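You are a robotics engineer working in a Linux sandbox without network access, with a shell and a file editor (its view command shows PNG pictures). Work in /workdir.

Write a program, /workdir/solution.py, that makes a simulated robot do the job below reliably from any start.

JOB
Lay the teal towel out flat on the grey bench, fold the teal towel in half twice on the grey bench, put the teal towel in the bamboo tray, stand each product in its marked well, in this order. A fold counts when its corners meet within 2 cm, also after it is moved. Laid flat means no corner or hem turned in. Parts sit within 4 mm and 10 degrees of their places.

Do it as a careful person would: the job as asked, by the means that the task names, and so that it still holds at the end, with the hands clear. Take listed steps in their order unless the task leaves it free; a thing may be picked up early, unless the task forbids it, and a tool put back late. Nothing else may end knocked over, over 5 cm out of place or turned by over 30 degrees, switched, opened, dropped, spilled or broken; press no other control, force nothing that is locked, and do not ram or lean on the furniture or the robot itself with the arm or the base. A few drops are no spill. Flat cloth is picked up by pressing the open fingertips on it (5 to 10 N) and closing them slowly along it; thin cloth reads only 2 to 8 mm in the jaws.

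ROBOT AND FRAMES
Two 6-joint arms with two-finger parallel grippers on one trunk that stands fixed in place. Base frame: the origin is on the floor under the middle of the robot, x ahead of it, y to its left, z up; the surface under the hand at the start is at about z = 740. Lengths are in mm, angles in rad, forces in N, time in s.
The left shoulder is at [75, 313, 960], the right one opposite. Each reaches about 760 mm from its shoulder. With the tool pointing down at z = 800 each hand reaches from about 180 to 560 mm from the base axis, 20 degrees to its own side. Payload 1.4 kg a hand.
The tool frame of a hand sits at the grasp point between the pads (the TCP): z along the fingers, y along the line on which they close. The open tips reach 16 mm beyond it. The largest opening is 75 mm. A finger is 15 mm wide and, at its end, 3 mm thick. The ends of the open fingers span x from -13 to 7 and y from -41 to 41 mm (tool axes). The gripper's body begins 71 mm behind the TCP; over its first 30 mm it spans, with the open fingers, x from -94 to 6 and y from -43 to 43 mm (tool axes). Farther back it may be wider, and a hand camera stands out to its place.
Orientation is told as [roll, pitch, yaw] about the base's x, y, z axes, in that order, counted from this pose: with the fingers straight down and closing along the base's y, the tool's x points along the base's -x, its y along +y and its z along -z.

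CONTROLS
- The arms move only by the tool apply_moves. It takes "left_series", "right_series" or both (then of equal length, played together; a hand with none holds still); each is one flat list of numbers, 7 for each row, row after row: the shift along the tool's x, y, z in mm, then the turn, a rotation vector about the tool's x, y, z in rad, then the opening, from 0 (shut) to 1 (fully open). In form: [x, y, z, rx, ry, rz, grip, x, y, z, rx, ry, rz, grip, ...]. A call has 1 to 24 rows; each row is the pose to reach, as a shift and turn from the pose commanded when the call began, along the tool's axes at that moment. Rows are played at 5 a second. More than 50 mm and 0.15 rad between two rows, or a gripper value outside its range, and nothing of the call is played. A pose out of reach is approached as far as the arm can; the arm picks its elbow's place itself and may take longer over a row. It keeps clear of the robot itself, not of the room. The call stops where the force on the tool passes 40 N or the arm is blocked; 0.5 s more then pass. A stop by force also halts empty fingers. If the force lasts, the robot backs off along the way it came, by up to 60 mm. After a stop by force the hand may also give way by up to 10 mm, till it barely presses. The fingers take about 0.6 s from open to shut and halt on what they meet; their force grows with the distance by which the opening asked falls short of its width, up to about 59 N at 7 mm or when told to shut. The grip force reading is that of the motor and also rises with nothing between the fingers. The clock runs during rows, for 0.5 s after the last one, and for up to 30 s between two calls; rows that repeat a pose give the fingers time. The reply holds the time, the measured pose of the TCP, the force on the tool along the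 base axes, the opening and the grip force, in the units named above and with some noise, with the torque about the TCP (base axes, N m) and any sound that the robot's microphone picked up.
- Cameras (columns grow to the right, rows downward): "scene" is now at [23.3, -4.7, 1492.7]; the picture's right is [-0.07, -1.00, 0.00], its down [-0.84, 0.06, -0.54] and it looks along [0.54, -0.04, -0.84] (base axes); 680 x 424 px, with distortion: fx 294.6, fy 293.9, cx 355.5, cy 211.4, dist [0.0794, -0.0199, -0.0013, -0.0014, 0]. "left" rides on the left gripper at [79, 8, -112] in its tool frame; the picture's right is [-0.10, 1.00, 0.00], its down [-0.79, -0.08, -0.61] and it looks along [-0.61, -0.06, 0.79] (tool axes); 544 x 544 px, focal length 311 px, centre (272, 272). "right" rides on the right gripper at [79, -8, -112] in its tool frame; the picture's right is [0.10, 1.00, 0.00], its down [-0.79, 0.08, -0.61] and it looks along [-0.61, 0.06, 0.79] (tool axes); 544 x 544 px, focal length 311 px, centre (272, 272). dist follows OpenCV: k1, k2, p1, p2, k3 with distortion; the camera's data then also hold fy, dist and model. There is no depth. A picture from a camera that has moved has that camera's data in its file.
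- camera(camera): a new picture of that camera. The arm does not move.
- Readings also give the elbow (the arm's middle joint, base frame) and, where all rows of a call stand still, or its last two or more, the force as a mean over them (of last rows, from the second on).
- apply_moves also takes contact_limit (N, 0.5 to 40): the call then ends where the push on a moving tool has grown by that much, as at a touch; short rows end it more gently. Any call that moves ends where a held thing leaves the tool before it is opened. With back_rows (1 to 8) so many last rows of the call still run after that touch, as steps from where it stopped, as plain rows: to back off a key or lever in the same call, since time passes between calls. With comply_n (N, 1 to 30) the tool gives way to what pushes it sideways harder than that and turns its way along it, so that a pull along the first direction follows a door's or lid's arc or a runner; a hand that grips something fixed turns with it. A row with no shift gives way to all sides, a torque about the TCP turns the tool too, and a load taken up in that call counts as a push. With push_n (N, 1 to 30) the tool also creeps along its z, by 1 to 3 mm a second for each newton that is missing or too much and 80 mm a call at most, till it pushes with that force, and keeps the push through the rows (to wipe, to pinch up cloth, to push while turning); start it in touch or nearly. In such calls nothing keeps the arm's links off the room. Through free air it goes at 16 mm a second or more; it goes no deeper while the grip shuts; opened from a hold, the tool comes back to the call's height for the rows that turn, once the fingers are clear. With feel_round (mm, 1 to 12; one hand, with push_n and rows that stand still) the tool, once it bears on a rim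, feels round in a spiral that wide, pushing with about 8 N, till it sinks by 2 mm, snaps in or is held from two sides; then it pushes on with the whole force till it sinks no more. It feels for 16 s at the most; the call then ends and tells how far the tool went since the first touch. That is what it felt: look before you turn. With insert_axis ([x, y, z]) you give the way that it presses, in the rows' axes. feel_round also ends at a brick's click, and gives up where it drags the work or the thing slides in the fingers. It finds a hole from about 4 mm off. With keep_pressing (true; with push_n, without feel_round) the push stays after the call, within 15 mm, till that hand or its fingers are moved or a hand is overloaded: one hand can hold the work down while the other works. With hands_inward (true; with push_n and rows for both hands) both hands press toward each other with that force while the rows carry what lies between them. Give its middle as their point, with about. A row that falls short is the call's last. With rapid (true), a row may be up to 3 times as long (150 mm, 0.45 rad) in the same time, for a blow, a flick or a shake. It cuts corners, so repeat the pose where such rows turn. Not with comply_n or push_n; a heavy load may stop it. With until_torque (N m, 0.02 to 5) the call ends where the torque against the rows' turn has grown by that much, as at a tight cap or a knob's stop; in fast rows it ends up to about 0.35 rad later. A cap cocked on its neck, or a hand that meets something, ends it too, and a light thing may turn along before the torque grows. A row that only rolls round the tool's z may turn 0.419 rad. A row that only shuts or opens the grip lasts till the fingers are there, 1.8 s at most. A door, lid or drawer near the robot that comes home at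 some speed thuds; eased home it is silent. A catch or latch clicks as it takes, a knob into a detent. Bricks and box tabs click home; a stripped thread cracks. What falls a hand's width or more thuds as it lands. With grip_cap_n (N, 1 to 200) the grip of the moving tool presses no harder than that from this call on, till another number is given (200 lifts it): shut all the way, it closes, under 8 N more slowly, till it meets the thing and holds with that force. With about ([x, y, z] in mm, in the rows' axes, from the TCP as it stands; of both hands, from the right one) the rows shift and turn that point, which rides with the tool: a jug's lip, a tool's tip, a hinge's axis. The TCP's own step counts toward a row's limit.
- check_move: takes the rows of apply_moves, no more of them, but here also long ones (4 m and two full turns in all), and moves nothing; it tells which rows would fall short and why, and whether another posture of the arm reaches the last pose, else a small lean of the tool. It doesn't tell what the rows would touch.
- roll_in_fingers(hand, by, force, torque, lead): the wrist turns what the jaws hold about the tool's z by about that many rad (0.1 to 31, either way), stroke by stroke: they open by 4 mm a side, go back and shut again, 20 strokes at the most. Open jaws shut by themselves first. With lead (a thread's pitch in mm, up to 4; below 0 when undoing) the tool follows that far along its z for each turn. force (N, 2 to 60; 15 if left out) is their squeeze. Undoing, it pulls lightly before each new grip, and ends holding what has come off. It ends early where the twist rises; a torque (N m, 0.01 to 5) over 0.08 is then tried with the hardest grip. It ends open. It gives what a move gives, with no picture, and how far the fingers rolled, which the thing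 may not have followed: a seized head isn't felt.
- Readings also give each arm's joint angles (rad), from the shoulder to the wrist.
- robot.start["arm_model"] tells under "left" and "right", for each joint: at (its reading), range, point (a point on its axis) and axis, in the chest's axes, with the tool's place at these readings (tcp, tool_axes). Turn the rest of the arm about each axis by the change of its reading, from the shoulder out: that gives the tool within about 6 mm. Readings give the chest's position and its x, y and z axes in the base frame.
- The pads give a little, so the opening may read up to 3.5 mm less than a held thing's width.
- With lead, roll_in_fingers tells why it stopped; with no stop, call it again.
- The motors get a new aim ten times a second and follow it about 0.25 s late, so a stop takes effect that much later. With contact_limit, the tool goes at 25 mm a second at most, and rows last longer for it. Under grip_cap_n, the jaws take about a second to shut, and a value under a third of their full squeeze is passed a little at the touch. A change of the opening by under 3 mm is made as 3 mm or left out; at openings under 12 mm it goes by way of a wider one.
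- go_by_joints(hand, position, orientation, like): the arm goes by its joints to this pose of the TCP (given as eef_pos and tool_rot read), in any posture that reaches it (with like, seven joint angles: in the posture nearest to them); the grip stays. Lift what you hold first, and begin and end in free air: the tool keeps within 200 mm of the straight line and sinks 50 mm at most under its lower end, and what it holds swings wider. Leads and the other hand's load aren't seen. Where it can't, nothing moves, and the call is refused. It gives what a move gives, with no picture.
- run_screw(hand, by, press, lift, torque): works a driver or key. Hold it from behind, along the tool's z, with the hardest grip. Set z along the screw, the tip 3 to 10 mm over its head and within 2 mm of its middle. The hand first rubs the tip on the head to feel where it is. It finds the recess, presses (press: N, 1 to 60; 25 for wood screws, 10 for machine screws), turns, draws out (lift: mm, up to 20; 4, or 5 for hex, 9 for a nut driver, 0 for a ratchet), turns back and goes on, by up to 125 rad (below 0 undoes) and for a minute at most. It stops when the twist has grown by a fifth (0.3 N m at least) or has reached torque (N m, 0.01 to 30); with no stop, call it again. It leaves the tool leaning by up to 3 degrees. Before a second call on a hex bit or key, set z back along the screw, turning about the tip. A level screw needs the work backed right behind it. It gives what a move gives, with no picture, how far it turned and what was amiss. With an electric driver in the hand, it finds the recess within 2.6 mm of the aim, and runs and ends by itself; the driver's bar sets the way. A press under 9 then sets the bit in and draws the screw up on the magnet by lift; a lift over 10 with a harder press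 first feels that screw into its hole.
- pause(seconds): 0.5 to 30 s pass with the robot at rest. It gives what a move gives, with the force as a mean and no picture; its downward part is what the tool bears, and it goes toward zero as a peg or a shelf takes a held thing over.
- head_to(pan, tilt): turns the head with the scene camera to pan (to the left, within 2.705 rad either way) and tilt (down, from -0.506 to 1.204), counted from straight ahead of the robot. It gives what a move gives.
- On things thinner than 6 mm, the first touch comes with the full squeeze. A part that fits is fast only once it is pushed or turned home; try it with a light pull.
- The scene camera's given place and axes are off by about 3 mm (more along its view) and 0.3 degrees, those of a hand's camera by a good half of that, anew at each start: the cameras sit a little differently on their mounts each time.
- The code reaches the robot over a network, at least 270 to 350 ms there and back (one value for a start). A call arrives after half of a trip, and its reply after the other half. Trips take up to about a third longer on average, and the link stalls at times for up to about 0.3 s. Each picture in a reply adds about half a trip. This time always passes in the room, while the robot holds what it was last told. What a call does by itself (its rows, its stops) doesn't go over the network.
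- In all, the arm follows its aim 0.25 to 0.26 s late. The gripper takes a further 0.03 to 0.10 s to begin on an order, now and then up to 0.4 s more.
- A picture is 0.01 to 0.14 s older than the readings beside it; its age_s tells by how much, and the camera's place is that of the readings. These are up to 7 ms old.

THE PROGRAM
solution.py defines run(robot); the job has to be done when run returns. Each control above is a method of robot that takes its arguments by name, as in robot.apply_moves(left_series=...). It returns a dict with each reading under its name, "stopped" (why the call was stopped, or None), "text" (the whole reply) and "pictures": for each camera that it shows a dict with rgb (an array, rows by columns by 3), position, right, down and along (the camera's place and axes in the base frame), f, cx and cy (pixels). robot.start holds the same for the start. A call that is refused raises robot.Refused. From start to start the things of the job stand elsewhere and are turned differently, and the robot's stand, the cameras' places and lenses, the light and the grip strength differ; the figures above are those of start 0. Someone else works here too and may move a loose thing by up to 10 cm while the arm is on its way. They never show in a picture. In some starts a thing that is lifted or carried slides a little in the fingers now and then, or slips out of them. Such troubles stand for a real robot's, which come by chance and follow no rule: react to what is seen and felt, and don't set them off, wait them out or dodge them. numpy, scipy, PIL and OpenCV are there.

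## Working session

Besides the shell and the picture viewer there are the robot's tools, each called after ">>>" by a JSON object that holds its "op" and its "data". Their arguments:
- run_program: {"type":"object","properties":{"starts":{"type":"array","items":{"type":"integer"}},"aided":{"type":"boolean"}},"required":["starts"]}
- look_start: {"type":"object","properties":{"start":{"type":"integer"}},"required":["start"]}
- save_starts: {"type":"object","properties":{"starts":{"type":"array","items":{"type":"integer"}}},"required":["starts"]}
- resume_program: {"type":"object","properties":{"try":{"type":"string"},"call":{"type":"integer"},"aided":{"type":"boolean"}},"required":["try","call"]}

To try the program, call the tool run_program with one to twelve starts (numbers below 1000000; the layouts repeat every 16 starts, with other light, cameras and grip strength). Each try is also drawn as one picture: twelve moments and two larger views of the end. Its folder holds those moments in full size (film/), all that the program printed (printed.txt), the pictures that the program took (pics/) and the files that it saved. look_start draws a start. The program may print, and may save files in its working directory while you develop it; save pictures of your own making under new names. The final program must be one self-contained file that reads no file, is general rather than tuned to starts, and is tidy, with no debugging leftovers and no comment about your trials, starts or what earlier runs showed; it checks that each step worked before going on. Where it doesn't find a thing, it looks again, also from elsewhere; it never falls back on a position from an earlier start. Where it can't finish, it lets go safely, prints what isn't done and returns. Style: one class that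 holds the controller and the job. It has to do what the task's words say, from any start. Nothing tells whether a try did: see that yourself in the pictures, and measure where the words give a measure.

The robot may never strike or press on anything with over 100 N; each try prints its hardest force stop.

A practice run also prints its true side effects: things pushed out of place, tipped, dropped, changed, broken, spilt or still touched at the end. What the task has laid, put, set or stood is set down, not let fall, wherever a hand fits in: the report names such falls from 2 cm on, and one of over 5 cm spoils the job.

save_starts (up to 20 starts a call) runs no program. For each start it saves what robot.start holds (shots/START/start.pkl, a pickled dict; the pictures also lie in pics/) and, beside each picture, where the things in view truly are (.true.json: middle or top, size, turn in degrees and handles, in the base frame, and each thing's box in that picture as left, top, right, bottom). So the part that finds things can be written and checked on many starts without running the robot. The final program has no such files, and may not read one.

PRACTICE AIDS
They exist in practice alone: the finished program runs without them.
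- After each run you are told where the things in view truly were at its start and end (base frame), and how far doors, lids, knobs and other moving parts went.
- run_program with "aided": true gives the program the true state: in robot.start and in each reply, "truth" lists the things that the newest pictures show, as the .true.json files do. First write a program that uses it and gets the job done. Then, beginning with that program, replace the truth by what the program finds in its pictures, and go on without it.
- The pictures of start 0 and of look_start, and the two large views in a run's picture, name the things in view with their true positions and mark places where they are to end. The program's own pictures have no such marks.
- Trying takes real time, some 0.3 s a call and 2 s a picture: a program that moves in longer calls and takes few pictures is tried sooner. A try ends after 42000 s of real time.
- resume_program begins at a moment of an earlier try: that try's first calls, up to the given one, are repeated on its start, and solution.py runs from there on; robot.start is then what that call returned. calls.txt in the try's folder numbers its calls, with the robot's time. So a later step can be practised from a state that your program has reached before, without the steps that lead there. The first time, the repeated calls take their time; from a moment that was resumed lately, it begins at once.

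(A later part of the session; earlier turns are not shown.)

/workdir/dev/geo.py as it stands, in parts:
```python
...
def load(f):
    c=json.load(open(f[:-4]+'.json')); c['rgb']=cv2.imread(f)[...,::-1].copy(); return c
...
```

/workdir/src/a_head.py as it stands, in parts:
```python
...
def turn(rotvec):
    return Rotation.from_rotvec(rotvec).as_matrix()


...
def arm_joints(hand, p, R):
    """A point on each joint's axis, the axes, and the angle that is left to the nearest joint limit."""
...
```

```bash
cd /workdir; cat src/b_arm.py src/c_see.py; cat dev/off.py
```

```text
class Job:
    """The controller of the two arms and the job that it does."""

    def __init__(self, robot):
        self.robot = robot
        self.reading = robot.start
        self.offsets = {hand: np.zeros(6) for hand in HANDS}  # rad, for each joint
        self.mounts = {camera: np.zeros(6) for camera in HANDS + ("scene",)}
        self.things = {}

    def read_pose(self, hand):
        angles = self.reading[hand + "_tool_rot"]
        return np.array(self.reading[hand + "_eef_pos"]), Rotation.from_euler("xyz", angles).as_matrix() @ TOOL_DOWN

    def true_pose(self, hand, p, R):
        """Where the tool truly is when it reads as (p, R)."""
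        pivots, axes, _ = arm_joints(hand, p, R)
        for pivot, swing in zip(pivots[::-1], turn(axes * self.offsets[hand][:, None])[::-1]):
            p, R = pivot + swing @ (p - pivot), swing @ R
        return p, R

    def gap(self, hand):
        return self.reading[hand + "_finger_gap"]

    # -------------------------------------------------------------- pictures

    def look(self, camera):
        """A new picture, white-balanced on the bench, with the camera's true place."""
        picture = self.robot.camera(camera=camera)["pictures"][camera]
        view = {
            "camera": camera,
            "given": (np.array(picture["position"], float),
                      np.array([picture[axis] for axis in ("right", "down", "along")], float).T),
            "focal": np.array([picture["f"], picture.get("fy", picture["f"])]),
            "centre": np.array([picture["cx"], picture["cy"]]) - 0.5,
            "dist": picture.get("dist", [0] * 5),
            "slack": np.zeros(6),
        }
        rgb = np.asarray(picture["rgb"], "f4")
        clear = np.ones(rgb.shape[:2], "u1")
        if camera in HANDS:
            view["read"] = p, R = self.read_pose(camera)
            view["eye"], view["axes"] = view["given"]
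            for part in self.gripper_parts(self.gap(camera)):
                cv2.fillConvexPoly(clear, cv2.convexHull(project(view, part @ R.T + p).astype("i4")), 0)
        view["clear"] = clear.astype("f4")
        self.aim_camera(view)
        pixels = project(view, ground(200, 900, -500, 500, BENCH, 8))
        colours = sample(rgb, pixels)[sample(view["clear"], pixels) > 0.99]
        if len(colours) < 20:
            colours = rgb.reshape(-1, 3)
        darkest = colours.min(1)
        view["rgb"] = rgb / np.median(colours[darkest >= 0.8 * np.percentile(darkest, 95)], 0).clip(20)
        return view

    @staticmethod
    def gripper_parts(gap):
        """Convex hulls, in the tool frame, that cover the fingers and the gripper's body."""
        parts = [np.array([(x, y, z) for x in (15, -96) for y in (-48, 48) for z in (-56, -130)])]
        for side in (-1, 1):
            parts.append(np.array([(x, side * (gap / 2 + y), 18) for x in (7, -8) for y in (-2, 5)]
                                  + [(x, side * (gap / 2 + y), z) for x in (16, -88) for y in (-2, 29)
                                     for z in (-45, -72)]))
        return parts

    def aim_camera(self, view):
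        """Set the view's eye and axes from its given place and the calibration, and for a hand its true pose."""
        eye, axes = view["given"]
        camera = view["camera"]
        mount = self.mounts[camera]
        if camera in HANDS:
            p, R = view["read"]
            true_p, true_R = self.true_pose(camera, p, R)
            eye, axes = true_p + true_R @ R.T @ (eye - p), true_R @ R.T @ axes
        view["eye"] = eye + axes @ mount[:3] + view["slack"][:3]
        view["axes"] = turn(view["slack"][3:]) @ axes @ turn(mount[3:])
        if camera in HANDS:
            swing = turn(view["slack"][3:])
            view["tool"] = eye + view["slack"][:3] + swing @ (true_p - eye), swing @ true_R

    # -------------------------------------------------------------- fitting edge models to pictures

    def match_edges(self, view, name, span):
        """Search span pixels to each side of a thing's expected edges; gives points, pixels and directions."""
        candidates, normals, contrast, coarse = EDGES[name]
        pose = self.things[name]
        candidates, normals = placed(pose, candidates), placed((0, 0, pose[2]), normals)
        spots = project(view, candidates)
        along = project(view, candidates[:, 0] + 0.1 * np.cross(UP, normals)) - spots[:, 0]
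        across = unit(along[:, ::-1] * [1, -1])
        across *= np.sign(((project(view, candidates[:, 0] + 0.1 * normals) - spots[:, 0]) * across).sum(1))[:, None]
        rows = np.arange(len(spots))
        outermost = (spots * across[:, None]).sum(2).argmax(1)
        points, spots = candidates[rows, outermost], spots[rows, outermost]

        step = max(0.5, span / 20)
        offsets = np.arange(-span - 3 * step, span + 3.1 * step, step)
        pixels = spots[:, None] + offsets[:, None] * across[:, None]
        level = (sample(cv2.GaussianBlur(view["rgb"], (0, 0), 1.4 * step), pixels) * contrast[:, None]).sum(2)
        clear = sample(view["clear"], pixels) > 0.99
        rise = (level[:, 4:] - level[:, :-4]) * (clear[:, 4:] & clear[:, :-4])
        offsets = offsets[2:-2]
        before, peak, after = rise[:, :-2], rise[:, 1:-1], rise[:, 2:]
        strong = (peak >= before) & (peak > after) & (peak > 0.05) & (before > 0) & (after > 0)
        best = (strong * np.minimum(peak, 0.3) * (1 - 0.5 * (offsets[1:-1] / span) ** 2)).argmax(1)
        before, peak, after = before[rows, best], peak[rows, best], after[rows, best]
        shift = offsets[best + 1] + step / 2 * (before - after) / np.minimum(before - 2 * peak + after, -1e-6)
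        visible = clear[:, len(offsets) // 2 + 2] & (coarse | (span <= 8))
        if name == "bench" and view["camera"] == "scene":
            visible &= normals[:, 0] > -0.5  # the robot's own deck hides the near edge
        found = visible & strong[rows, best]
        return points[found], (spots + shift[:, None] * across)[found], across[found], visible.sum()

    def fit(self, views, names, spans, calibrate=False):
        """Adjust the named things' poses, each view's slack and, if asked, the calibration to the views' edges.

        Gives, for each view and thing, the number of edge points that were matched and that should be visible.
        """
        blocks = {name: (self.things[name], [30, 30, 10]) for name in names}
        for i, view in enumerate(views):
            blocks[i] = view["slack"], [1.0] * 3 + [0.003] * 3
        if calibrate:
            for camera in self.mounts:
                blocks["mount", camera] = self.mounts[camera], [1.5] * 3 + [0.003] * 3
            for hand in HANDS:
                blocks["joints", hand] = self.offsets[hand], [0.02, 0.03, 0.04, 0.06, 0.04, 0.04]
        ends = np.cumsum([len(values) for values, _ in blocks.values()])
        columns = {key: slice(end - len(blocks[key][0]), end) for key, end in zip(blocks, ends)}
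        prior = 1 / np.concatenate([sigma for _, sigma in blocks.values()]) ** 2
        counts = {}
        for span in spans:
            matches = {(i, name): self.match_edges(view, name, span) for i, view in enumerate(views) for name in names}
            for _ in range(3):
                system = np.diag(prior)
                slope = prior * np.concatenate([values * (key not in names) for key, (values, _) in blocks.items()])
                steps = {name: self.things[name].copy() for name in names}
                for (i, name), (points, pixels, across, visible) in matches.items():
                    error, rows = self.edge_errors(views[i], i, name, points, pixels, across, calibrate)
                    jacobian = np.zeros((len(error), len(prior)))
                    for key, part in rows.items():
                        jacobian[:, columns[key]] = part
                    weight = (1 + (error / (0.3 * span)) ** 2) ** -2 / (0.6 * span) ** 2
                    system += jacobian.T @ (jacobian * weight[:, None])
                    slope += jacobian.T @ (weight * error)
                    counts[i, name] = (abs(error) < 1).sum(), visible
                change = np.linalg.solve(system, -slope)
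                for key, (values, _) in blocks.items():
                    values += change[columns[key]]
                for view in views:
                    self.aim_camera(view)
                for (i, name), (points, *rest) in matches.items():
                    own = placed((0, 0, -steps[name][2]), points - at_height(steps[name], 0))
                    matches[i, name] = placed(self.things[name], own), *rest
        return counts

    def edge_errors(self, view, index, name, points, pixels, across, calibrate):
        """How far the points lie from their edges, in pixels, and how that changes with each block of unknowns."""
        error, *nudged = (((project(view, points + d) - pixels) * across).sum(1)
                          for d in np.vstack([np.zeros(3), 0.01 * np.eye(3)]))
        push = (np.array(nudged) - error).T / 0.01
        twist = np.cross(points - view["eye"], push)
        spin = np.radians(np.cross(points - at_height(self.things[name], 0), push)[:, 2])
        rows = {name: np.c_[push[:, :2], spin], index: -np.c_[push, twist]}
        camera = view["camera"]
        if calibrate:
            rows["mount", camera] = -np.c_[push @ view["axes"], twist @ view["axes"]]
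            if camera in HANDS:
                pivots, axes, _ = arm_joints(camera, *view["read"])
                rows["joints", camera] = -(np.cross(points[:, None] - pivots, push[:, None]) * axes).sum(2)
        return error, rows

    # -------------------------------------------------------------- finding the furniture

    def find_bench(self, view):
        """The bench's pose, from its far edge and its two side edges."""
        grid = ground(450, 1400, -1000, 1000, BENCH, 4)
        grey = sample(view["rgb"], project(view, grid)).min(2) > 0.5
        grey = cv2.morphologyEx(grey.astype("u1"), cv2.MORPH_OPEN, np.ones((9, 9)))
        outline = max(cv2.findContours(grey, cv2.RETR_EXTERNAL, cv2.CHAIN_APPROX_NONE)[0], key=cv2.contourArea)[:, 0]
        outline = grid[outline[:, 1], outline[:, 0]]
        best = (0, None)
        for yaw in np.arange(-20, 20.5, 0.5):
            x, y, _ = placed((0, 0, -yaw), outline).T
            xs, ys = np.arange(400, 800, 4), np.arange(-300, 300, 4)
            far = (abs(x - 425 - xs[:, None]) < 8).sum(1)
            sides = (abs(abs(y - ys[:, None]) - 595) < 8).sum(1)
            if far.max() + sides.max() > best[0]:
                centre = placed((0, 0, yaw), [xs[far.argmax()], ys[sides.argmax()], 0])
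                best = far.max() + sides.max(), np.array([centre[0], centre[1], yaw])
        return best[1]

    def find_wooden(self, view, name):
        """The pose of the tray or the caddy that fits a level view of the bench best, and how well it fits."""
        scale = 0.4

        def detail(rgb):
            log = np.log(rgb.astype("f4") + 0.06)
            layers = np.dstack([log.mean(2), 1.5 * (log[..., 0] - log[..., 1]), 1.5 * (log[..., 2] - log[..., 1])])
            wide = 12 if name == "caddy" else 30
            return cv2.GaussianBlur(layers, (0, 0), 2 * scale) - cv2.GaussianBlur(layers, (0, 0), wide * scale)

        grid = ground(100, 1000, -750, 650, CADDY_TOP, 1 / scale)
        level = detail(sample(view["rgb"], project(view, grid), 0.8))
        size = 270 if name == "caddy" else 370
        patch = ground(-size / 2, size / 2, -size / 2, size / 2, 0, 1 / scale)
        best = (0, None)
        for yaw in range(0, 360 if name == "caddy" else 90, 5):
            x, y, _ = np.moveaxis(placed((0, 0, -yaw), patch), -1, 0)
            model = np.full(patch.shape, 0.9)
            model[(abs(x) < 100) & (abs(y) < 65) if name == "caddy" else np.maximum(abs(x), abs(y)) < 120] = WOOD
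            for well_x, well_y, radius, colour in WELLS.values() if name == "caddy" else ():
                model[np.hypot(x - well_x, y - well_y) < radius] = WOOD / 2
                model[(abs(x - well_x) < 25.5) & (abs(y - label_row(well_y)) < 6)] = colour
            _, score, _, (column, row) = cv2.minMaxLoc(cv2.matchTemplate(level, detail(model), cv2.TM_CCORR_NORMED))
            if score > best[0]:
                best = score, np.array([*(grid[row, column, :2] + size / 2), yaw], float)
        return best[1], best[0]

"offline access to logged pictures"
import pickle,sys,glob,time,os
import numpy as np
np.set_printoptions(suppress=True,linewidth=200,precision=2)
exec(''.join(open(f).read() for f in sorted(glob.glob('/workdir/src/*.py'))))
class Fake:
    def __init__(s,st): s.start=st
    def camera(s,camera): return s.nxt
def views_of(run,job=None):
    st,log=pickle.load(open(f'/workdir/runs/{run}/log.pkl','rb')); f=Fake(st); j=job or Job(f); j.robot=f; V=[]; T={}
    for i,(n,k,r,*_) in enumerate(log):
        if 'left_eef_pos' in r: j.reading=r
        if n=='camera':
            f.nxt=r; v=j.look(k['camera']); v['n']=i+1; v['truth']={t['name']:t for t in r.get('truth',[])}; V.append(v); T.update(v['truth'])
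    return j,V,T
def show(v,k=1):
    im=(v['rgb'][...,::-1]*190).clip(0,255).astype('u1')
    return cv2.resize(im,None,fx=k,fy=k,interpolation=cv2.INTER_CUBIC) if k!=1 else im.copy()
def sheet(ims,W=4,f='/workdir/tmp/a.png',S=None):
    if S: ims=[cv2.resize(i,(S,S*i.shape[0]//i.shape[1]),interpolation=cv2.INTER_AREA) for i in ims]
    h=max(i.shape[0] for i in ims); w=max(i.shape[1] for i in ims)
    ims=[cv2.copyMakeBorder(i,0,h-i.shape[0],0,w-i.shape[1],0) for i in ims]
    while len(ims)%W: ims.append(ims[0]*0)
    cv2.imwrite(f,np.vstack([np.hstack(ims[i:i+W]) for i in range(0,len(ims),W)]))
```

```bash
cd /workdir; cat dev/base2.py; cat dev/e6.py dev/e7.py; cat tmp/t8.py tmp/t9.py
```

```text
import pickle, time
import numpy as np, cv2
from scipy.spatial.transform import Rotation as Rot
np.set_printoptions(suppress=True,linewidth=200)
R0=np.diag([-1.,1.,-1.])
H=('left','right')
def rot(rpy): return Rot.from_euler('xyz',rpy).as_matrix()@R0
def ori(yaw=0,tilt=0,roll=0):
    return Rot.from_euler('ZYX',[yaw,-tilt,roll],degrees=True).as_matrix()@R0
def u(a): return np.array([np.cos(np.radians(a)),np.sin(np.radians(a)),0])
def lean(R,d,a): return Rot.from_rotvec(np.radians(a)*u(d-90)).as_matrix()@R
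SG={"left":1,"right":-1}
def ang(v): return np.degrees(np.arctan2(v[1],v[0]))
def unit(v): return v/np.linalg.norm(v)
def axes(h,p,R):
    b=np.array([60,300 if h=='left' else -300,960.])
    W=np.array(p)-166.5*R[:,2]-44.3*R[:,0]; w=W-b
    a=np.arctan2(w[1],w[0]); er=np.array([np.cos(a),np.sin(a),0]); et=np.array([-np.sin(a),np.cos(a),0]); ez=np.array([0,0,1.])
    z=R[:,2]; P=np.arctan2(z@er,z[2])%(2*np.pi); dirn=er*np.sin(P)+ez*np.cos(P)
    r=w@er-20-73.8*np.sin(P); v=w[2]-73.8*np.cos(P); d=np.hypot(r,v)
    c=np.clip((d*d-264**2-252.2**2)/(2*264*252.2),-1,1)
    e=np.arccos(c); sh=np.arctan2(r,v)-np.arctan2(252.2*np.sin(e),264+252.2*c)
    S=b+20*er
    return np.array([b,S,S+264*(er*np.sin(sh)+ez*np.cos(sh)),W-73.8*dirn,W,W]),np.array([ez,et,et,et,np.cross(dirn,et),z])
OFFS={235:dict(left=[.16,-1.06,1.6,-1.72,-.55,-1.47],right=[.4,-.9,.64,-2.1,-.7,.7])}
class B:
    def __init__(s,robot,off=None):
        s.r=robot; s.last=robot.start; s.log=[]; s.out=open('out.txt','w')
        if 'left_eef_pos' not in s.last: s.last=robot.pause(seconds=.5)
        s.off={h:np.radians((off or OFFS[235])[h]) for h in H}
        s.grip={h:min(1,s.last[h+'_finger_gap']/75 if s.last[h+'_finger_gap']>12 else 0) for h in H}
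        s.raw={h:s.read(h) for h in H}; s.cmd={h:s.pose(h) for h in H}
    def p(s,*a): print(*a,file=s.out,flush=True)
    def read(s,h): return np.array(s.last[h+'_eef_pos']),rot(s.last[h+'_tool_rot'])
    def true(s,h,p,R):
        A,Z=axes(h,p,R)
        for a,Q in zip(A[::-1],Rot.from_rotvec(Z*s.off[h][:,None]).as_matrix()[::-1]): p=a+Q@(p-a); R=Q@R
        return p,R
    def inv(s,h,p,R):
        q,Q=p,R
        for _ in range(4):
            a,A=s.true(h,q,Q); q=q+p-a; Q=R@A.T@Q
        return q,Q
    def pose(s,h): return s.true(h,*s.read(h))
    def call(s,name,**k):
        t=time.time()
        r=getattr(s.r,name)(**k)
        if 'left_eef_pos' in r: s.last=r
        s.log.append((name,k,r,dict(s.cmd))); 
        if name=='apply_moves':
            x=[l for l in r['text'].split('\n') if l and not l.startswith(('left_','right_','clock','chest','head','left joints','right joints'))]
            if x or r['stopped']: s.p('     >>',r['stopped'],x)
        return r
    def rows(s,rows,**k):
        N=len(next(iter(rows.values())))
        for i in range(0,N,24):
            a={}
            for h in rows:
                p0,Rm=s.raw[h]; a[h+'_series']=[]
                for p,R,g in rows[h][i:i+24]:
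                    s.cmd[h]=p,R; s.raw[h]=p,R=s.inv(h,p,R); s.grip[h]=g
                    a[h+'_series']+=[float(v) for v in [*(Rm.T@(p-p0)),*Rot.from_matrix(Rm.T@R).as_rotvec(),g]]
            r=s.call('apply_moves',**a,**k)
            bad=r['stopped'] or 'out of reach' in r['text']
            if bad: break
        for h in rows:
            p,R=s.cmd[h]
            p1,R1=s.pose(h); s.p(len(s.log),r['clock'],h,'at',p1.round(1),'err',(p1-p).round(1),np.degrees(Rot.from_matrix(R1@R.T).as_rotvec()).round(1),'F',r[h+'_contact_force'],'gap',r[h+'_finger_gap'])
            if bad or 'push_n' in k: s.cmd[h]=s.pose(h); s.raw[h]=s.read(h)
        return r
    def path(s,step=30,turn=.12,hold=1,grip={},ramp=1,**k):
        T={h:k.pop(h) for h in H if h in k}
        for h in grip: T.setdefault(h,[s.cmd[h]]*max([1]+[len(v) for v in T.values()]))
        rows={h:[] for h in T}; cur=dict(s.cmd)
        for i in range(len(next(iter(T.values())))):
            n=ramp;D={}
            for h in T:
                p,R=T[h][i]; R=cur[h][1] if R is None else R
                d=np.array(p,float)-cur[h][0]; w=Rot.from_matrix(R@cur[h][1].T).as_rotvec(); D[h]=d,w
                n=max(n,int(np.ceil(np.linalg.norm(d)/step)),int(np.ceil(np.linalg.norm(w)/turn)))
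            for h,(d,w) in D.items():
                rows[h]+=[(cur[h][0]+d*f,Rot.from_rotvec(w*f).as_matrix()@cur[h][1]) for f in np.arange(1,n+1)/n]; cur[h]=rows[h][-1]
        for h in T:
            g0=s.grip[h]; g1=grip.get(h,g0)
            rows[h]=[(p,R,g0+(g1-g0)*min(1,(i+1)/ramp)) for i,(p,R) in enumerate(rows[h]+[rows[h][-1]]*hold)]
        return s.rows(rows,**k)
    def move(s,**k): return s.path(**{a:([v] if a in H else v) for a,v in k.items()})
    def rel(s,h,d): return (s.cmd[h][0]+d,s.cmd[h][1])
    def cam(s,*cs):
      msg=None
      for c in cs:
        r=s.call('camera',camera=c)
        for t in r.get('truth',[]):
            if t['name']=='teal towel':
                s.towel=np.array(t['own_corners']); msg=(len(s.log),'towel',s.towel.astype(int).tolist(),t['top_z'],t['lies_open'])
      if msg: s.p(*msg)
      return r
    def at(s,p,R,z): return np.array([*p[:2],z])-16*R[:,2],R
    def pinch(s,gap=50,depth=12,ramp=10,pics=True,high=800,z=743,**k):
        "k: hand=(tip xy,R,shift)"
        at=s.at
        s.move(grip={h:gap/75 for h in k},**{h:at(p,R,high) for h,(p,R,_) in k.items()})
        s.move(**{h:at(p,R,z+13) for h,(p,R,_) in k.items()})
        e={h:(s.cmd[h][0]-s.pose(h)[0])[:2] for h in k}
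        s.move(step=8,hold=1,**{h:at(p[:2]+e[h],R,z-depth) for h,(p,R,_) in k.items()})
        if pics: s.cam(*k)
        G=list(np.linspace(gap,13,ramp)[1:])+[0,0]
        s.rows({h:[(s.cmd[h][0]+np.array(k[h][2])*(1-g/gap)+[0,0,-.6*(i%2)],s.cmd[h][1],g/75) for i,g in enumerate(G)] for h in k})
        if pics: s.cam(*k)
        return [s.last[h+'_finger_gap'] for h in k]
    def check(s,tag,**T):
        a={}
        for h in T:
            p0,Rm=s.raw[h]
            a[h+'_series']=[float(v) for p,R in T[h] for v in [*(Rm.T@(np.array(p)-p0)),*Rot.from_matrix(Rm.T@R).as_rotvec(),.5]]
        try: t=s.r.check_move(**a)['text']
        except Exception as e: t='REF '+str(e)
        s.p(tag,' | '.join(l[:260] for l in t.split('\n')))
    def bar(s,C,half,th,z,inward=0,toward=0,l=0,twist=0):
        d=u(90+th)
        return {h:s.at(np.array([*C[:2],0])+d*half*SG[h],lean(lean(ori(-90*SG[h]+th+(twist if h=='left' else 0)),th-90*SG[h],inward),toward,l),z) for h in H}
    def bars(s,*w,**k): return s.path(**k,**{h:[a[h] for a in w] for h in H})
    def park(s):
        s.move(step=45,left=([280,400,950],ori()),right=([280,-400,950],ori())); s.cam('scene')
    def save(s): pickle.dump((s.r.start,s.log),open('log.pkl','wb'))
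def run(robot):
    b=B(robot); b.cam('scene'); c=b.towel
    P={'left':(c[2]+c[3])/2+[0,-14,0],'right':(c[1]+c[0])/2+[0,-2,0]}
    R={h:ori(-90*SG[h]) for h in H}
    b.move(**{h:b.at(P[h],R[h],880) for h in H})
    b.pinch(gap=42,**{h:(P[h],R[h],np.zeros(3)) for h in H})
    C=(P['left']+P['right'])/2; w=np.linalg.norm(P['left']-P['right'])/2; th=-60; n=th; D=np.array([385,-50,0])
    top=D+u(n)*95
    b.bars(b.bar(C,w,0,830),b.bar(C,w,0,925),*[b.bar(C+(top-C)*f,w,th*f,925,0,n,35*f) for f in(.25,.5,.75,1)],step=15)
    b.cam('scene')
    b.bars(b.bar(D+u(n)*55,w,th,880,0,n,30),b.bar(D+u(n)*-5,w,th,810,0,n,25,4),b.bar(D+u(n)*-55,w,th,765,0,n,20,8),b.bar(D+u(n)*-78,w,th,755,0,n,20,10),step=12)
    b.cam('left','right')
    b.move(grip={h:.3 for h in H},hold=0)
    b.move(**{h:b.rel(h,[0,0,80]) for h in H})
    b.park(); b.save()
def aim(h,T,yaw,tilt,roll,dist):
    b=np.array([60,300*SG[h]]); az=np.degrees(np.arctan2(T[1]-b[1],T[0]-b[0]))
    R=ori(az+yaw,tilt,roll); return np.array(T)-R@(dist*np.array([-.22,0,.975])+[79,8*SG[h],-112]),R
V={'left':[(0,35,0,340),(0,55,0,380),(0,45,0,240),(-60,20,30,280),(-30,40,10,330),(30,40,-10,330),(60,20,-30,280)],
'right':[(0,10,0,330),(30,25,0,350),(80,10,-20,300),(60,5,0,290),(0,5,0,250),(-50,5,0,290),(-40,20,20,320)]}
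def run(robot):
    b=B(robot,{h:[0]*6 for h in H})
    b.move(step=45,left=([250,480,980],ori()),right=([250,-480,980],ori()))
    r=b.cam('scene','left','right'); T={t['name']:t for q in b.log for t in q[2].get('truth',[])}
    T={'left':[*T['facial caddy']['centre'][:2],760],'right':[*T['bamboo tray']['centre'][:2],760]}
    for i in range(7):
        b.move(step=45,turn=.14,**{h:aim(h,T[h],*V[h][i]) for h in H}); b.cam('left','right')
    for p,y,t in(((330,130,900),-45,0),((360,100,900),-90,10),((300,150,930),-10,20)):
        b.move(step=45,turn=.14,**{h:([p[0],p[1]*SG[h]-40,p[2]],ori(y*SG[h],t)) for h in H}); b.cam('left','right')
    b.move(step=45,left=([250,480,980],ori()),right=([250,-480,980],ori()))
    b.cam('scene'); b.save()
exec(open('dev/off.py').read())
for s in sys.argv[1:]:
    j,V,T=views_of(f'018_start{s}'); t=time.time()
    j.things['bench']=j.find_bench(V[0])
    for n in('tray','caddy'): j.things[n],sc=j.find_wooden(V[0],n); print(n,j.things[n],round(sc,2),end='; ')
    print(j.things['bench'],round(time.time()-t,1)); N=list(j.things)
    j.fit(V[:1],N,(6,4,2))
    tr={'bench':[*T['grey bench']['top'][:2],0],'tray':[*T['bamboo tray']['centre'][:2],T['bamboo tray']['yaw']%90],'caddy':[*T['facial caddy']['centre'][:2],T['facial caddy']['yaw']%360]}
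    print(' scene only',[j.things[n]-tr[n] for n in N])
    V=V[:-1]
    c=j.fit(V,N,(50,35,22,14,8,5,3,2,2),True)
    print(' all',[j.things[n]-tr[n] for n in N],round(time.time()-t,1))
    for h in HANDS: print(' ',h,np.degrees(j.offsets[h]),j.mounts[h][:3],np.degrees(j.mounts[h][3:]),'slack',np.array([v['slack'] for v in V if v['camera']==h]).std(0)*[1,1,1,57,57,57],[int(100*sum(c[i,n][0] for n in N)/max(1,sum(c[i,n][1] for n in N))) for i,v in enumerate(V) if v['camera']==h])
    print('  scene',j.mounts['scene'][:3],np.degrees(j.mounts['scene'][3:]))
    pickle.dump((j.offsets,j.mounts,j.things),open(f'tmp/cal{s}.pkl','wb'))
ims=[]
for v in V[:15:1]:
    im=show(v); im[v['clear']<.5]//=2;im[v['clear']<.5]+=np.uint8([60,0,0])
    for n in N:
        P,px,ac,_=j.match_edges(v,n,2)
        for q in project(v,placed(j.things[n],EDGES[n][0][:,1])): cv2.circle(im,tuple(q.round().astype(int)),1,(0,0,255),-1)
        for q in px: cv2.circle(im,tuple(q.round().astype(int)),1,(0,255,0),-1)
    ims.append(im)
sheet([ims[i] for i in(0,1,2,3,4,5,6,9,10)],3)
src=open('dev/off.py').read().replace("exec(''.join(open(f).read() for f in sorted(glob.glob('/workdir/src/*.py'))))","exec(''.join(open(f).read() for f in sorted(glob.glob('/workdir/src/*.py'))).replace('[30, 30, 10]','TP').replace('[1.0] * 3 + [0.003] * 3','SP'))")
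exec(src)
out={}
for s in sys.argv[1:]:
    j,V,T=views_of(f'018_start{s}'); V=V[:-1]
    tr={'bench':[*T['grey bench']['top'][:2],0],'tray':[*T['bamboo tray']['centre'][:2],T['bamboo tray']['yaw']%90],'caddy':[*T['facial caddy']['centre'][:2],T['facial caddy']['yaw']%360]}
    j.things={n:np.array(v,float) for n,v in tr.items()}; N=list(tr)
    TP=[1e-3]*3; SP=[1.0]*3+[.003]*3
    j.fit(V,N,(50,35,22,14,8,5),True); SP=[4.]*3+[.015]*3;  TP=[.01,.01,.02]
    c=j.fit(V,N,(8,5,3,2,2),True)
    print(s,[j.things[n]-tr[n] for n in N])
    for h in HANDS+('scene',):
        print(' ',h,np.degrees(j.offsets.get(h,0)),j.mounts[h][:3],np.degrees(j.mounts[h][3:]),[int(100*sum(c[i,n][0] for n in N)/max(1,sum(c[i,n][1] for n in N))) for i,v in enumerate(V) if v['camera']==h])
        if s in'0 3':print((np.array([v['slack'] for v in V if v['camera']==h])*[1,1,1,57,57,57]).T.round(1))
    # residual per edge group
    for n in N:
        acc={}
        for v in V[1:]:
            P,px,ac,_=j.match_edges(v,n,4)
            if len(P)<5: continue
            e,rows=j.edge_errors(v,0,n,P,px,ac,False); g=rows[n][:,:2]; mm=-e/np.linalg.norm(g,axis=1)
            own=placed((0,0,-j.things[n][2]),P-at_height(j.things[n],0)); a=(np.round((np.degrees(np.arctan2(g[:,1],g[:,0]))-j.things[n][2])/90)%4).astype(int)
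            outer=(abs(own[:,0])>99)|(abs(own[:,1])>64)
            for k in np.where(outer&(np.linalg.norm(g,axis=1)>.3))[0]: acc.setdefault((int(a[k]),int(round(P[k,2]))),[]).append(mm[k])
        print('  ',n,{k:round(float(np.median(v)),1) for k,v in sorted(acc.items()) if len(v)>10})
    out[s]=[(v['camera'],v.get('read'),v['given'],v['eye'],v['axes'],sum(c[i,n][0] for n in N)) for i,v in enumerate(V)]
pickle.dump(out,open('tmp/cal2.pkl','wb'))
```

View /workdir/start0/pics/000_scene.png

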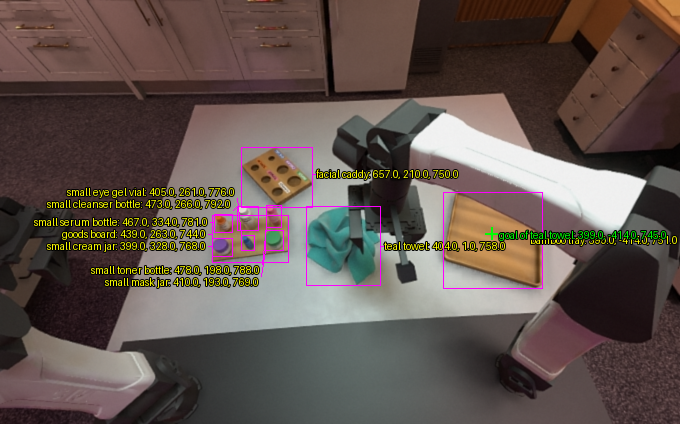

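```bash
cd /workdir; cat shots/0/pics/*scene*.true.json | head -c 5000; ls shots/0 shots/0/pics runs/018_start0 runs/018_start0/pics | head -80; cat dev/mont.py dev/lay.py tmp/t6.py
```

```text
{"time_s": 0.0, "things": [{"name": "teal towel", "centre": [404.0, 1.0, 758.0], "corners": [[280.0, -23.0, 743.0], [403.0, -98.0, 743.0], [527.0, -9.0, 743.0], [370.0, 110.0, 743.0]], "top_z": 801.0, "own_corners": [[280.0, -23.0, 743.0], [403.0, -98.0, 743.0], [526.0, -28.0, 743.0], [370.0, 110.0, 743.0]], "lies_open": 0.35, "box": [306, 206, 380, 285]}, {"name": "grey bench", "top": [600.0, -55.0, 740.0], "size": [1190.0, 850.0], "yaw": -90.0}, {"name": "facial tray", "top": [399.0, -414.0, 745.0], "size": [228.0, 228.0], "yaw": -112.0}, {"name": "facial caddy", "centre": [657.0, 210.0, 750.0], "size": [200.0, 130.0, 20.0], "yaw": 38.0, "tilt": 0, "foot_top_z": [740.0, 760.0], "box": [241, 147, 312, 207]}, {"name": "small cleanser bottle", "centre": [473.0, 266.0, 792.0], "size": [32.0, 32.0, 88.0], "yaw": -85.0, "tilt": 0, "foot_top_z": [748.0, 836.0], "box": [237, 206, 258, 230]}, {"name": "small toner bottle", "centre": [478.0, 198.0, 788.0], "size": [28.0, 28.0, 80.0], "yaw": -85.0, "tilt": 0, "foot_top_z": [748.0, 828.0], "box": [266, 205, 281, 227]}, {"name": "small serum bottle", "centre": [467.0, 334.0, 781.0], "size": [24.0, 24.0, 66.0], "yaw": -85.0, "tilt": 0, "foot_top_z": [748.0, 814.0], "box": [214, 214, 232, 232]}, {"name": "small mask jar", "centre": [410.0, 193.0, 769.0], "size": [42.0, 42.0, 42.0], "yaw": -85.0, "tilt": 0, "foot_top_z": [748.0, 790.0], "box": [265, 230, 283, 250]}, {"name": "small cream jar", "centre": [399.0, 328.0, 768.0], "size": [36.0, 36.0, 40.0], "yaw": -85.0, "tilt": 0, "foot_top_z": [748.0, 788.0], "box": [212, 238, 232, 256]}, {"name":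 "small eye gel vial", "centre": [405.0, 261.0, 776.0], "size": [19.0, 19.0, 56.0], "yaw": -85.0, "tilt": 0, "foot_top_z": [748.0, 804.0], "box": [241, 235, 254, 250]}, {"name": "goods board", "centre": [439.0, 263.0, 744.0], "size": [200.0, 120.0, 8.0], "yaw": -85.0, "tilt": 0, "foot_top_z": [740.0, 748.0], "box": [212, 215, 288, 262]}, {"name": "bamboo tray", "centre": [399.0, -414.0, 751.0], "size": [240.0, 240.0, 22.0], "yaw": -112.0, "tilt": 0, "foot_top_z": [740.0, 762.0], "box": [443, 192, 542, 288]}]}runs/018_start0:
calls.txt
film
film.png
log.pkl
out.txt
pics
printed.txt
solution.py

runs/018_start0/pics:
000_left.json
000_left.png
000_right.json
000_right.png
000_scene.json
000_scene.png
002_scene.json
002_scene.png
003_left.json
003_left.png
004_right.json
004_right.png
006_left.json
006_left.png
007_right.json
007_right.png
010_left.json
010_left.png
011_right.json
011_right.png
014_left.json
014_left.png
015_right.json
015_right.png
017_left.json
017_left.png
018_right.json
018_right.png
021_left.json
021_left.png
022_right.json
022_right.png
024_left.json
024_left.png
025_right.json
025_right.png
028_left.json
028_left.png
029_right.json
029_right.png
031_left.json
031_left.png
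033_right.json
033_right.png
035_left.json
035_left.png
036_right.json
036_right.png
039_left.json
039_left.png
040_right.json
040_right.png
042_scene.json
042_scene.png

shots/0:
pics
start.pkl

shots/0/pics:
000_left.json
000_left.png
000_left.true.json
000_right.json
000_right.png
000_right.true.json
000_scene.json
000_scene.png
000_scene.true.json
import sys,glob,cv2,numpy as np,os
run=glob.glob(f'/workdir/runs/{sys.argv[1]}_*')[0]
fs=sorted(glob.glob(run+'/pics/*.png')); fs=[f for f in fs if not os.path.basename(f).startswith("000")]
if len(sys.argv)>2:
    sel=sys.argv[2]
    if ':' in sel:
        a,b=map(int,sel.split(':')); fs=[f for f in fs if a<=int(os.path.basename(f).split('_')[0])<=b]
    else: fs=[f for f in fs if int(os.path.basename(f).split('_')[0]) in map(int,sel.split(','))]
if len(sys.argv)>3: fs=[f for f in fs if any(k in os.path.basename(f) for k in sys.argv[3].split(','))]
S=400 if len(fs)>6 else 544
W=4 if len(fs)>6 else 3
o=[]
for f in fs:
    im=cv2.imread(f)
    if 'scene' in f: im=im[60:350,215:505]
    else: im=im[::-1,::-1]
    im=cv2.resize(im,(S,S),interpolation=cv2.INTER_CUBIC); cv2.putText(im,os.path.basename(f)[:-4],(5,20),0,.6,(0,255,255),2); o.append(im)
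while len(o)%W: o.append(np.zeros_like(o[0]))
cv2.imwrite('/workdir/tmp/a.png',np.vstack([np.hstack(o[i:i+W]) for i in range(0,len(o),W)]))
import json,glob,numpy as np
def things(s):
    f=glob.glob(f'/workdir/shots/{s}/pics/*scene*.true.json')[0]
    T={}
    for f in glob.glob(f'/workdir/shots/{s}/pics/*.true.json'):
        for t in json.load(open(f))['things']: T[t['name']]=t
    if 'facial tray' in T: t=T['facial tray']; T['bamboo tray']=dict(centre=t['top'],size=[240,240],yaw=t['yaw'])
    return T
def poly(t):
    a=np.radians(t['yaw']); R=np.array([[np.cos(a),-np.sin(a)],[np.sin(a),np.cos(a)]])
    return np.array([[1,1],[-1,1],[-1,-1],[1,-1]])*np.array(t['size'][:2])/2@R.T+t['centre'][:2]
import sys; sys.path.insert(0,'dev')
from kin import *; import itertools
def u(a): return np.array([np.cos(np.radians(a)),np.sin(np.radians(a)),0])
def lean(R,d,a): return Rot.from_rotvec(np.radians(a)*u(d-90)).as_matrix()@R
SG={'left':1,'right':-1}
PTS=np.array([[92,0,-115,20],[-44,0,-166,50],[0,30,-85,25],[0,-30,-85,25],[-80,30,-85,25],[-80,-30,-85,25],[-44,0,-120,45]])
def margin(h,tip,R):
    p=tip-16*R[:,2]; q=ik(h,p,R)
    if q is None: return -50,'reach'
    Q=PTS[:,:3]@R.T+p
    c=np.maximum(Q[:,0]-155,Q[:,2]-865)-PTS[:,3]
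    m=dict(pitch=88-abs(np.degrees(q[3])),side=88-abs(np.degrees(q[4])),roll=118-abs(np.degrees(q[5])),elbow=np.degrees(q[2]-.24)-15,body=c.min()/2,table=(Q[:,2]-PTS[:,3]-745).min()/2)
    k=min(m,key=m.get); return m[k],k
if __name__=='__main__':
 for th in(-75,-65,-55,55,65,75):
  for sd in(1,-1):
    out=[]
    for Cx in (375,395):
      o=[]
      for Cy in(-65,0,35):
        C=np.array([Cx,Cy,0]); d=u(90+th); n=th+(0 if sd>0 else 180) # n: direction towards the loose ends
        worst=(99,)
        for h in SG:
            for off,z,ls in((90,925,range(-45,46,15)),(0,815,range(-30,46,15)),(-80,752,range(0,46,15))):
                best=max((*margin(h,C+d*145*SG[h]+u(n)*off+[0,0,z],lean(lean(ori(-90*SG[h]+th),90+th+(180 if h=='left' else 0),l2),n,l)),h[0],z,l,l2) for l in ls for l2 in(-10,0,10))
                worst=min(worst,best)
        o.append('%3.0f %s %s%d'%worst[:4])
      out.append(', '.join(o))
    print(th,'loose->',n,' || '.join(out))
```

```bash
cd /workdir; cat > tmp/t10.py <<'E'
exec(open('dev/off.py').read())
from scipy.optimize import least_squares
D=pickle.load(open('tmp/cal2.pkl','rb'))
rows=[]
for s,V in D.items():
    for cam,read,given,eye,axes,n in V:
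        if cam in HANDS and n>120: rows.append((s,cam,read,given,eye,axes,n))
print(len(rows))
keys=sorted({(r[0],r[1]) for r in rows})
def torques(h,p,R):
    P,A,_=arm_joints(h,p,R)
    masses=[((P[1]+P[2])/2,1.,1),((P[2]+P[3])/2,1.,2),((P[3]+P[4])/2,.5,3),(p-110*R[:,2]-20*R[:,0],.9,5)]
    t=np.zeros(6)
    for c,m,k in masses:
        for j in range(k+1): t[j]+=np.cross(c-P[j],[0,0,-9.8*m])@A[j]/1000
    return P,A,t
def design(r,mode):
    s,h,(p,R),(e0,a0),eye,axes,n=r
    P,A,t=torques(h,p,R)
    # observation: displacement of a point 300 mm ahead, and rotation
    X=e0+a0[:,2]*300
    J=np.vstack([np.cross(A,X-P).T,A.T*300])
    y=np.r_[eye+axes[:,2]*300-X,300*Rotation.from_matrix(axes@a0.T).as_rotvec()]
    M=np.zeros((6,6)); M[:3,:3]=a0; M[:3,3:]=np.cross(a0.T,X-e0).T; M[3:,3:]=a0*300
    return J,M,t,y
def nonlin(r,off):
    s,h,(p,R),(e0,a0),eye,axes,n=r
    P,A,t=torques(h,p,R); e,a=e0,a0
    for pv,sw in zip(P[::-1],turn(A*off[:,None])[::-1]): e,a=pv+sw@(e-pv),sw@a
    return np.r_[eye+axes[:,2]*300-e-a[:,2]*300,300*Rotation.from_matrix(axes@a.T).as_rotvec()]
for mode in('const','flex','flex+sign','flex+sign each'):
    nk=len(keys); ng={'const':0,'flex':6,'flex+sign':12,'flex+sign each':12+6*nk}[mode]; x=np.zeros(12*nk+ng)
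    for it in range(4):
        Aa=[];b=[]
        for r in rows:
            J,M,t,y=design(r,mode); k=keys.index(r[:2]); G=np.zeros((6,len(x))); G[:,12*k:12*k+6]=np.eye(6)
            if ng: G[:,12*nk:12*nk+6]=np.diag(t)
            if ng>6: G[:,12*nk+6:12*nk+12]=np.diag(np.tanh(t/.05))
            if ng>12: G[:,12*nk+12+6*k:12*nk+18+6*k]=np.diag(t)
            a=J@G; a[:,12*k+6:12*k+12]=M
            Aa.append(a); b.append(nonlin(r,G@x)-M@x[12*k+6:12*k+12])
        Aa=np.vstack(Aa); b=np.concatenate(b); W=np.tile([1,1,1,.5,.5,.5],len(rows))/np.sqrt(1+(b/3)**2*(it>0))
        pr=np.r_[np.tile([1/.1]*6+[1/1.5]*3+[1/.003]*3,nk),[1/.05]*min(ng,12),[1/.003]*max(0,ng-12)]
        x+=np.linalg.lstsq(np.vstack([Aa*W[:,None],np.diag(pr)]),np.r_[b*W,-pr*x],rcond=None)[0]
    print(mode,'rms',np.sqrt((b.reshape(-1,6)**2).mean(0)),'med',np.median(abs(b.reshape(-1,6)),0),np.degrees(x[12*nk:12*nk+12]))
    if mode=='flex':
        for k,key in enumerate(keys): print(key,np.degrees(x[12*k:12*k+6]),x[12*k+6:12*k+9],np.degrees(x[12*k+9:12*k+12]))
print(np.array([design(r,0)[2] for r in rows[:12]]))
E
python3 tmp/t10.py
```

```text
56
const rms [1.14 1.51 1.83 0.88 1.16 0.84] med [0.59 0.76 0.66 0.53 0.97 0.48] []
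flex rms [1.07 1.4  1.83 1.04 1.13 0.9 ] med [0.48 0.67 0.72 0.57 0.9  0.53] [-0.    0.01 -0.22  0.29 -1.47  0.74]
('0', 'left') [ 0.01 -0.98  2.23 -1.3  -0.33 -1.53] [ 0.2   0.47 -0.98] [-0.02 -0.02 -0.02]
('0', 'right') [-0.7  -2.35  3.01 -2.51 -0.1   0.1 ] [-1.09  0.35 -0.35] [-0.   -0.    0.04]
('10', 'left') [ 0.41  0.6   0.18  2.46 -0.83  1.99] [ 0.56 -0.47  2.48] [ 0.15 -0.03 -0.04]
('10', 'right') [-0.76  0.04  0.56  0.4   1.73 -1.13] [-0.02 -0.02 -0.03] [-0.  0.  0.]
('11', 'left') [-0.79 -1.42  2.54 -0.96  1.45  0.93] [-0.43  0.54 -4.61] [-0.05  0.01  0.02]
('11', 'right') [-1.22 -0.44  1.44 -0.83  1.41 -2.51] [-0.03  0.91  0.29] [-0.07  0.06  0.04]
('13', 'left') [-1.12  2.32 -2.44  4.48  2.87  2.63] [ 0.16 -0.64  2.31] [ 0.18 -0.   -0.  ]
('13', 'right') [-0.4   0.17  0.87  0.76  0.33  0.82] [ 0.23 -0.2  -0.74] [-0.01  0.07  0.05]
('3', 'left') [ 0.94  1.92 -1.34  3.44  0.23 -3.77] [ 0.89 -0.56  5.32] [ 0.05 -0.03 -0.06]
('3', 'right') [ 0.5   0.67  0.62  1.23  0.83 -0.02] [-0.    0.01 -0.01] [0. 0. 0.]
('7', 'left') [ 0.73 -3.58  6.11 -5.68 -1.97 -0.62] [-0.07  2.15 -0.34] [-0.36 -0.05 -0.04]
('7', 'right') [ 0.17 -0.82  1.95 -0.84 -0.5  -2.21] [ 0.01 -0.06 -0.01] [-0.  0. -0.]
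flex+sign rms [1.07 1.31 1.82 0.98 1.12 0.9 ] med [0.59 0.62 0.58 0.59 0.84 0.5 ] [ 0.    0.02 -0.41  0.04 -2.53  1.05  0.   -0.29  1.72  0.3   0.17 -0.03]
flex+sign each rms [0.9  1.43 0.56 0.94 1.36 0.89] med [0.49 0.69 0.29 0.57 0.81 0.44] [-0.    0.05 -0.3   0.05 -2.49  1.08  0.   -0.38  1.27  0.26  0.17 -0.02]
[[ 0.    8.31  5.23  0.59  0.    0.  ]
 [ 0.    4.61  4.78  0.96 -0.    0.  ]
 [ 0.    3.75  4.97  0.28 -0.01  0.  ]
 [ 0.    9.27  5.03  0.8  -0.   -0.  ]
 [ 0.    9.05  5.08  0.64 -0.15 -0.1 ]
 [ 0.    7.77  5.16  0.69  0.01 -0.03]
 [ 0.    7.92  5.2   0.7  -0.01  0.03]
 [ 0.    9.23  5.18  0.66  0.15  0.1 ]
 [ 0.    3.17  5.04  0.42 -0.15 -0.07]
 [ 0.    8.35  5.23  0.59  0.    0.  ]
 [ 0.    4.7   4.8   0.96 -0.   -0.  ]
 [ 0.    4.83  4.96  0.28 -0.01 -0.  ]]
```

```bash
cd /workdir; cat >> tmp/t10.py <<'E'
for k,key in enumerate(keys): print(key,sum(r[:2]==key for r in rows),np.degrees(x[12*k:12*k+6]),np.degrees(x[12*nk+12+6*k:12*nk+18+6*k]),x[12*k+6:12*k+9],np.degrees(x[12*k+9:12*k+12]))
for r,e in zip(rows,b.reshape(-1,6)): print(r[0],r[1],r[6],r[2][0].round(),e)
E
python3 tmp/t10.py | tail -70
```

```text
 [ 0.    4.7   4.8   0.96 -0.   -0.  ]
 [ 0.    4.83  4.96  0.28 -0.01 -0.  ]]
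('0', 'left') 7 [ 0.01 -1.61  1.42 -1.4  -0.32 -1.53] [ 0.    0.06  0.03 -0.    0.    0.  ] [ 0.18  0.04 -0.27] [ 0.04 -0.03 -0.03]
('0', 'right') 2 [-0.72 -2.45  2.13 -2.68 -0.03  0.08] [-0.    0.11  0.    0.   -0.    0.  ] [-1.2   0.34 -0.37] [-0.   -0.02  0.03]
('10', 'left') 8 [ 0.39  1.31 -0.33  2.36 -0.77  1.97] [-0.   -0.05 -0.1  -0.01 -0.04  0.  ] [ 0.65 -0.03  1.83] [ 0.11 -0.04 -0.05]
('10', 'right') 1 [-0.76  0.26 -0.29  0.19  1.76 -1.13] [-0.  0. -0.  0. -0.  0.] [-0.03 -0.   -0.02] [-0.  0.  0.]
('11', 'left') 9 [-0.75 -2.19  1.93 -1.07  1.41  0.96] [0.   0.06 0.   0.06 0.01 0.  ] [-0.59 -0.21 -3.37] [0.06 0.   0.02]
('11', 'right') 3 [-1.3  -0.06  0.44 -0.93  1.51 -2.6 ] [-0.   -0.03  0.02  0.01  0.01 -0.  ] [-0.03  0.8   0.37] [-0.05  0.04  0.03]
('13', 'left') 7 [-1.13  4.03 -3.19  4.24  2.86  2.62] [ 0.   -0.16 -0.04  0.02 -0.04  0.  ] [0.29 0.03 1.45] [0.12 0.01 0.  ]
('13', 'right') 2 [-0.53  0.87 -0.18  0.7   0.52  0.67] [ 0.   -0.1   0.01  0.01  0.    0.  ] [ 0.18 -0.32 -0.76] [-0.    0.04  0.02]
('3', 'left') 8 [ 0.92  3.72 -2.52  3.47  0.32 -3.78] [ 0.   -0.13 -0.04 -0.03 -0.02  0.  ] [0.94 0.49 3.6 ] [-0.08 -0.05 -0.07]
('3', 'right') 1 [ 0.5   0.87 -0.23  1.02  0.85 -0.02] [-0.  0. -0.  0. -0.  0.] [-0.01  0.02  0.  ] [0. 0. 0.]
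('7', 'left') 7 [ 0.74 -5.74  4.82 -5.68 -1.9  -0.61] [-0.    0.22  0.12 -0.06  0.07 -0.01] [-0.31  1.68  0.57] [-0.25 -0.1  -0.07]
('7', 'right') 1 [ 0.17 -0.53  1.07 -1.05 -0.47 -2.2 ] [-0. -0.  0. -0.  0. -0.] [-0.01 -0.04 -0.01] [-0.  0. -0.]
0 left 417 [532. 220. 942.] [ 0.2   1.35 -0.1  -0.55  0.77  0.11]
0 left 369 [444. 235. 902.] [-0.43  0.53  0.45 -0.05  0.67 -1.36]
0 right 375 [ 306. -425.  968.] [ 0.98 -0.11 -1.53  0.84 -0.2   0.45]
0 left 400 [589. 211. 868.] [-0.   -1.23  0.    0.05 -0.74 -0.4 ]
0 left 382 [564. 206. 889.] [ 0.68  0.   -0.44 -1.36 -0.23 -0.5 ]
0 left 407 [530. 254. 918.] [-0.14 -0.19 -0.53  0.83  0.33 -0.01]
0 left 418 [527. 190. 924.] [-0.51 -0.02  0.17 -0.95  1.22 -0.23]
0 left 368 [578. 231. 903.] [ 0.32 -0.12  0.6   0.54  0.82  0.66]
0 right 122 [ 320. -395.  941.] [-1.21  0.15  1.73  1.21 -0.    1.02]
3 left 389 [518. 156. 941.] [ 1.56  0.22 -0.38 -0.16  1.   -0.36]
3 left 437 [434. 180. 903.] [-1.07  2.05 -0.12 -2.27 -1.41 -0.25]
3 right 457 [ 339. -442.  969.] [ 0.01 -0.    0.01  0.04  0.06  0.03]
3 left 374 [574. 138. 867.] [ 1.19 -1.73  0.87 -0.65  1.21 -0.78]
3 left 340 [549. 135. 889.] [-0.21  0.48  0.43 -2.27  0.62 -2.14]
3 left 401 [521. 188. 918.] [-1.06 -2.09 -1.11 -1.14  1.26 -2.16]
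3 left 388 [509. 124. 925.] [ 1.22  2.17  0.17 -0.98  0.82 -1.08]
3 left 332 [566. 157. 902.] [ 2.59 -2.27 -0.2   0.95  2.97 -0.16]
3 left 299 [301. 108. 930.] [-0.23  7.11  0.91  1.28 -3.52 -0.06]
7 left 400 [552. 233. 943.] [-0.74  0.94 -0.25 -0.7  -0.5  -0.17]
7 left 419 [462. 244. 904.] [ 2.4   1.16  0.5  -0.62  2.92 -1.08]
7 right 317 [ 250. -436.  969.] [-0.01 -0.   -0.01 -0.02 -0.09  0.05]
7 left 372 [606. 225. 866.] [-0.62 -1.86  0.12 -0.41 -2.51 -0.62]
7 left 333 [583. 219. 887.] [-1.06 -1.21 -0.93 -1.23 -2.36 -0.43]
7 left 397 [549. 267. 918.] [ 0.52  0.53 -0.67  0.95 -0.37 -0.17]
7 left 378 [546. 202. 924.] [-0.15 -0.69  0.15 -1.24 -0.49 -0.4 ]
7 left 337 [597. 244. 903.] [-0.54  1.68  0.71 -0.12 -1.37  0.32]
10 left 375 [542. 148. 943.] [ 0.42  0.35  0.76 -0.61  1.44 -0.19]
10 left 427 [456. 174. 903.] [-2.17  0.72  0.36 -0.33 -0.33 -1.07]
10 right 367 [ 323. -456.  967.] [-0.01 -0.01  0.    0.08 -0.02  0.07]
10 left 347 [596. 132. 867.] [ 0.17 -1.37  0.17 -0.22  0.74 -1.71]
10 left 326 [571. 130. 888.] [ 1.31  0.81 -0.65  0.37  1.59 -1.07]
10 left 429 [544. 182. 918.] [-0.02 -1.4   0.01 -0.43  0.98  0.68]
10 left 405 [532. 118. 925.] [ 0.49  0.54 -1.15  0.22  1.35 -1.72]
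10 left 354 [590. 152. 903.] [ 0.77 -1.19  0.75  1.09  1.7   0.57]
10 left 220 [300. 109. 929.] [ 0.48  1.81  0.09  0.6  -0.57  2.  ]
11 left 391 [513. 174. 945.] [0.3  0.56 0.31 0.07 0.98 0.89]
11 right 143 [ 295. -335.  967.] [ 0.46  0.16  0.08  0.35  0.51 -0.92]
11 left 407 [428. 196. 905.] [-0.47  0.24  0.49  0.63  0.77 -0.04]
11 right 144 [ 232. -375.  968.] [-0.27  0.27 -0.02  0.17  0.11  0.9 ]
11 left 392 [569. 158. 866.] [-0.64 -0.62 -0.7  -0.27 -0.68 -0.89]
11 left 378 [545. 155. 889.] [ 0.76  0.33 -0.02 -1.4   0.64 -0.64]
11 left 408 [516. 208. 918.] [ 0.33  1.33  0.46  0.01  0.87 -0.33]
11 left 409 [506. 144. 924.] [-0.93 -0.69 -0.21 -0.31  0.91 -0.15]
11 left 369 [562. 178. 902.] [-0.55  0.09  0.58  0.43  0.31  1.33]
11 right 132 [ 242. -344.  942.] [-0.3  -0.49 -0.1  -0.05 -0.8   0.35]
11 left 122 [331.  89. 900.] [-0.48 -0.39  0.26  2.86 -0.39  1.33]
11 left 180 [301. 109. 929.] [ 0.99 -1.39 -0.91  2.24 -1.39 -1.79]
13 left 402 [546. 261. 945.] [ 1.15  1.03 -0.14 -0.59  1.98  0.39]
13 right 161 [ 326. -258.  967.] [ 0.1   0.38  0.09 -0.07 -0.4  -0.06]
13 left 440 [454. 268. 903.] [-2.   -0.26  0.09  0.53 -2.25 -0.66]
13 right 236 [ 280. -310.  969.] [-0.2  -0.56 -0.09  0.9   0.47  0.38]
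13 left 399 [600. 257. 868.] [ 0.33 -1.13  0.48  0.5   1.66 -0.42]
13 left 361 [576. 251. 888.] [ 1.18  1.22  0.18 -1.09  2.92 -0.44]
13 left 397 [538. 296. 919.] [-0.07 -1.93 -0.21  0.4   0.71 -0.01]
13 left 409 [540. 231. 925.] [ 0.09  1.8  -0.26  0.13  1.79  0.19]
13 left 370 [590. 276. 904.] [ 0.35 -0.95  0.33  0.79  2.41  1.47]
```

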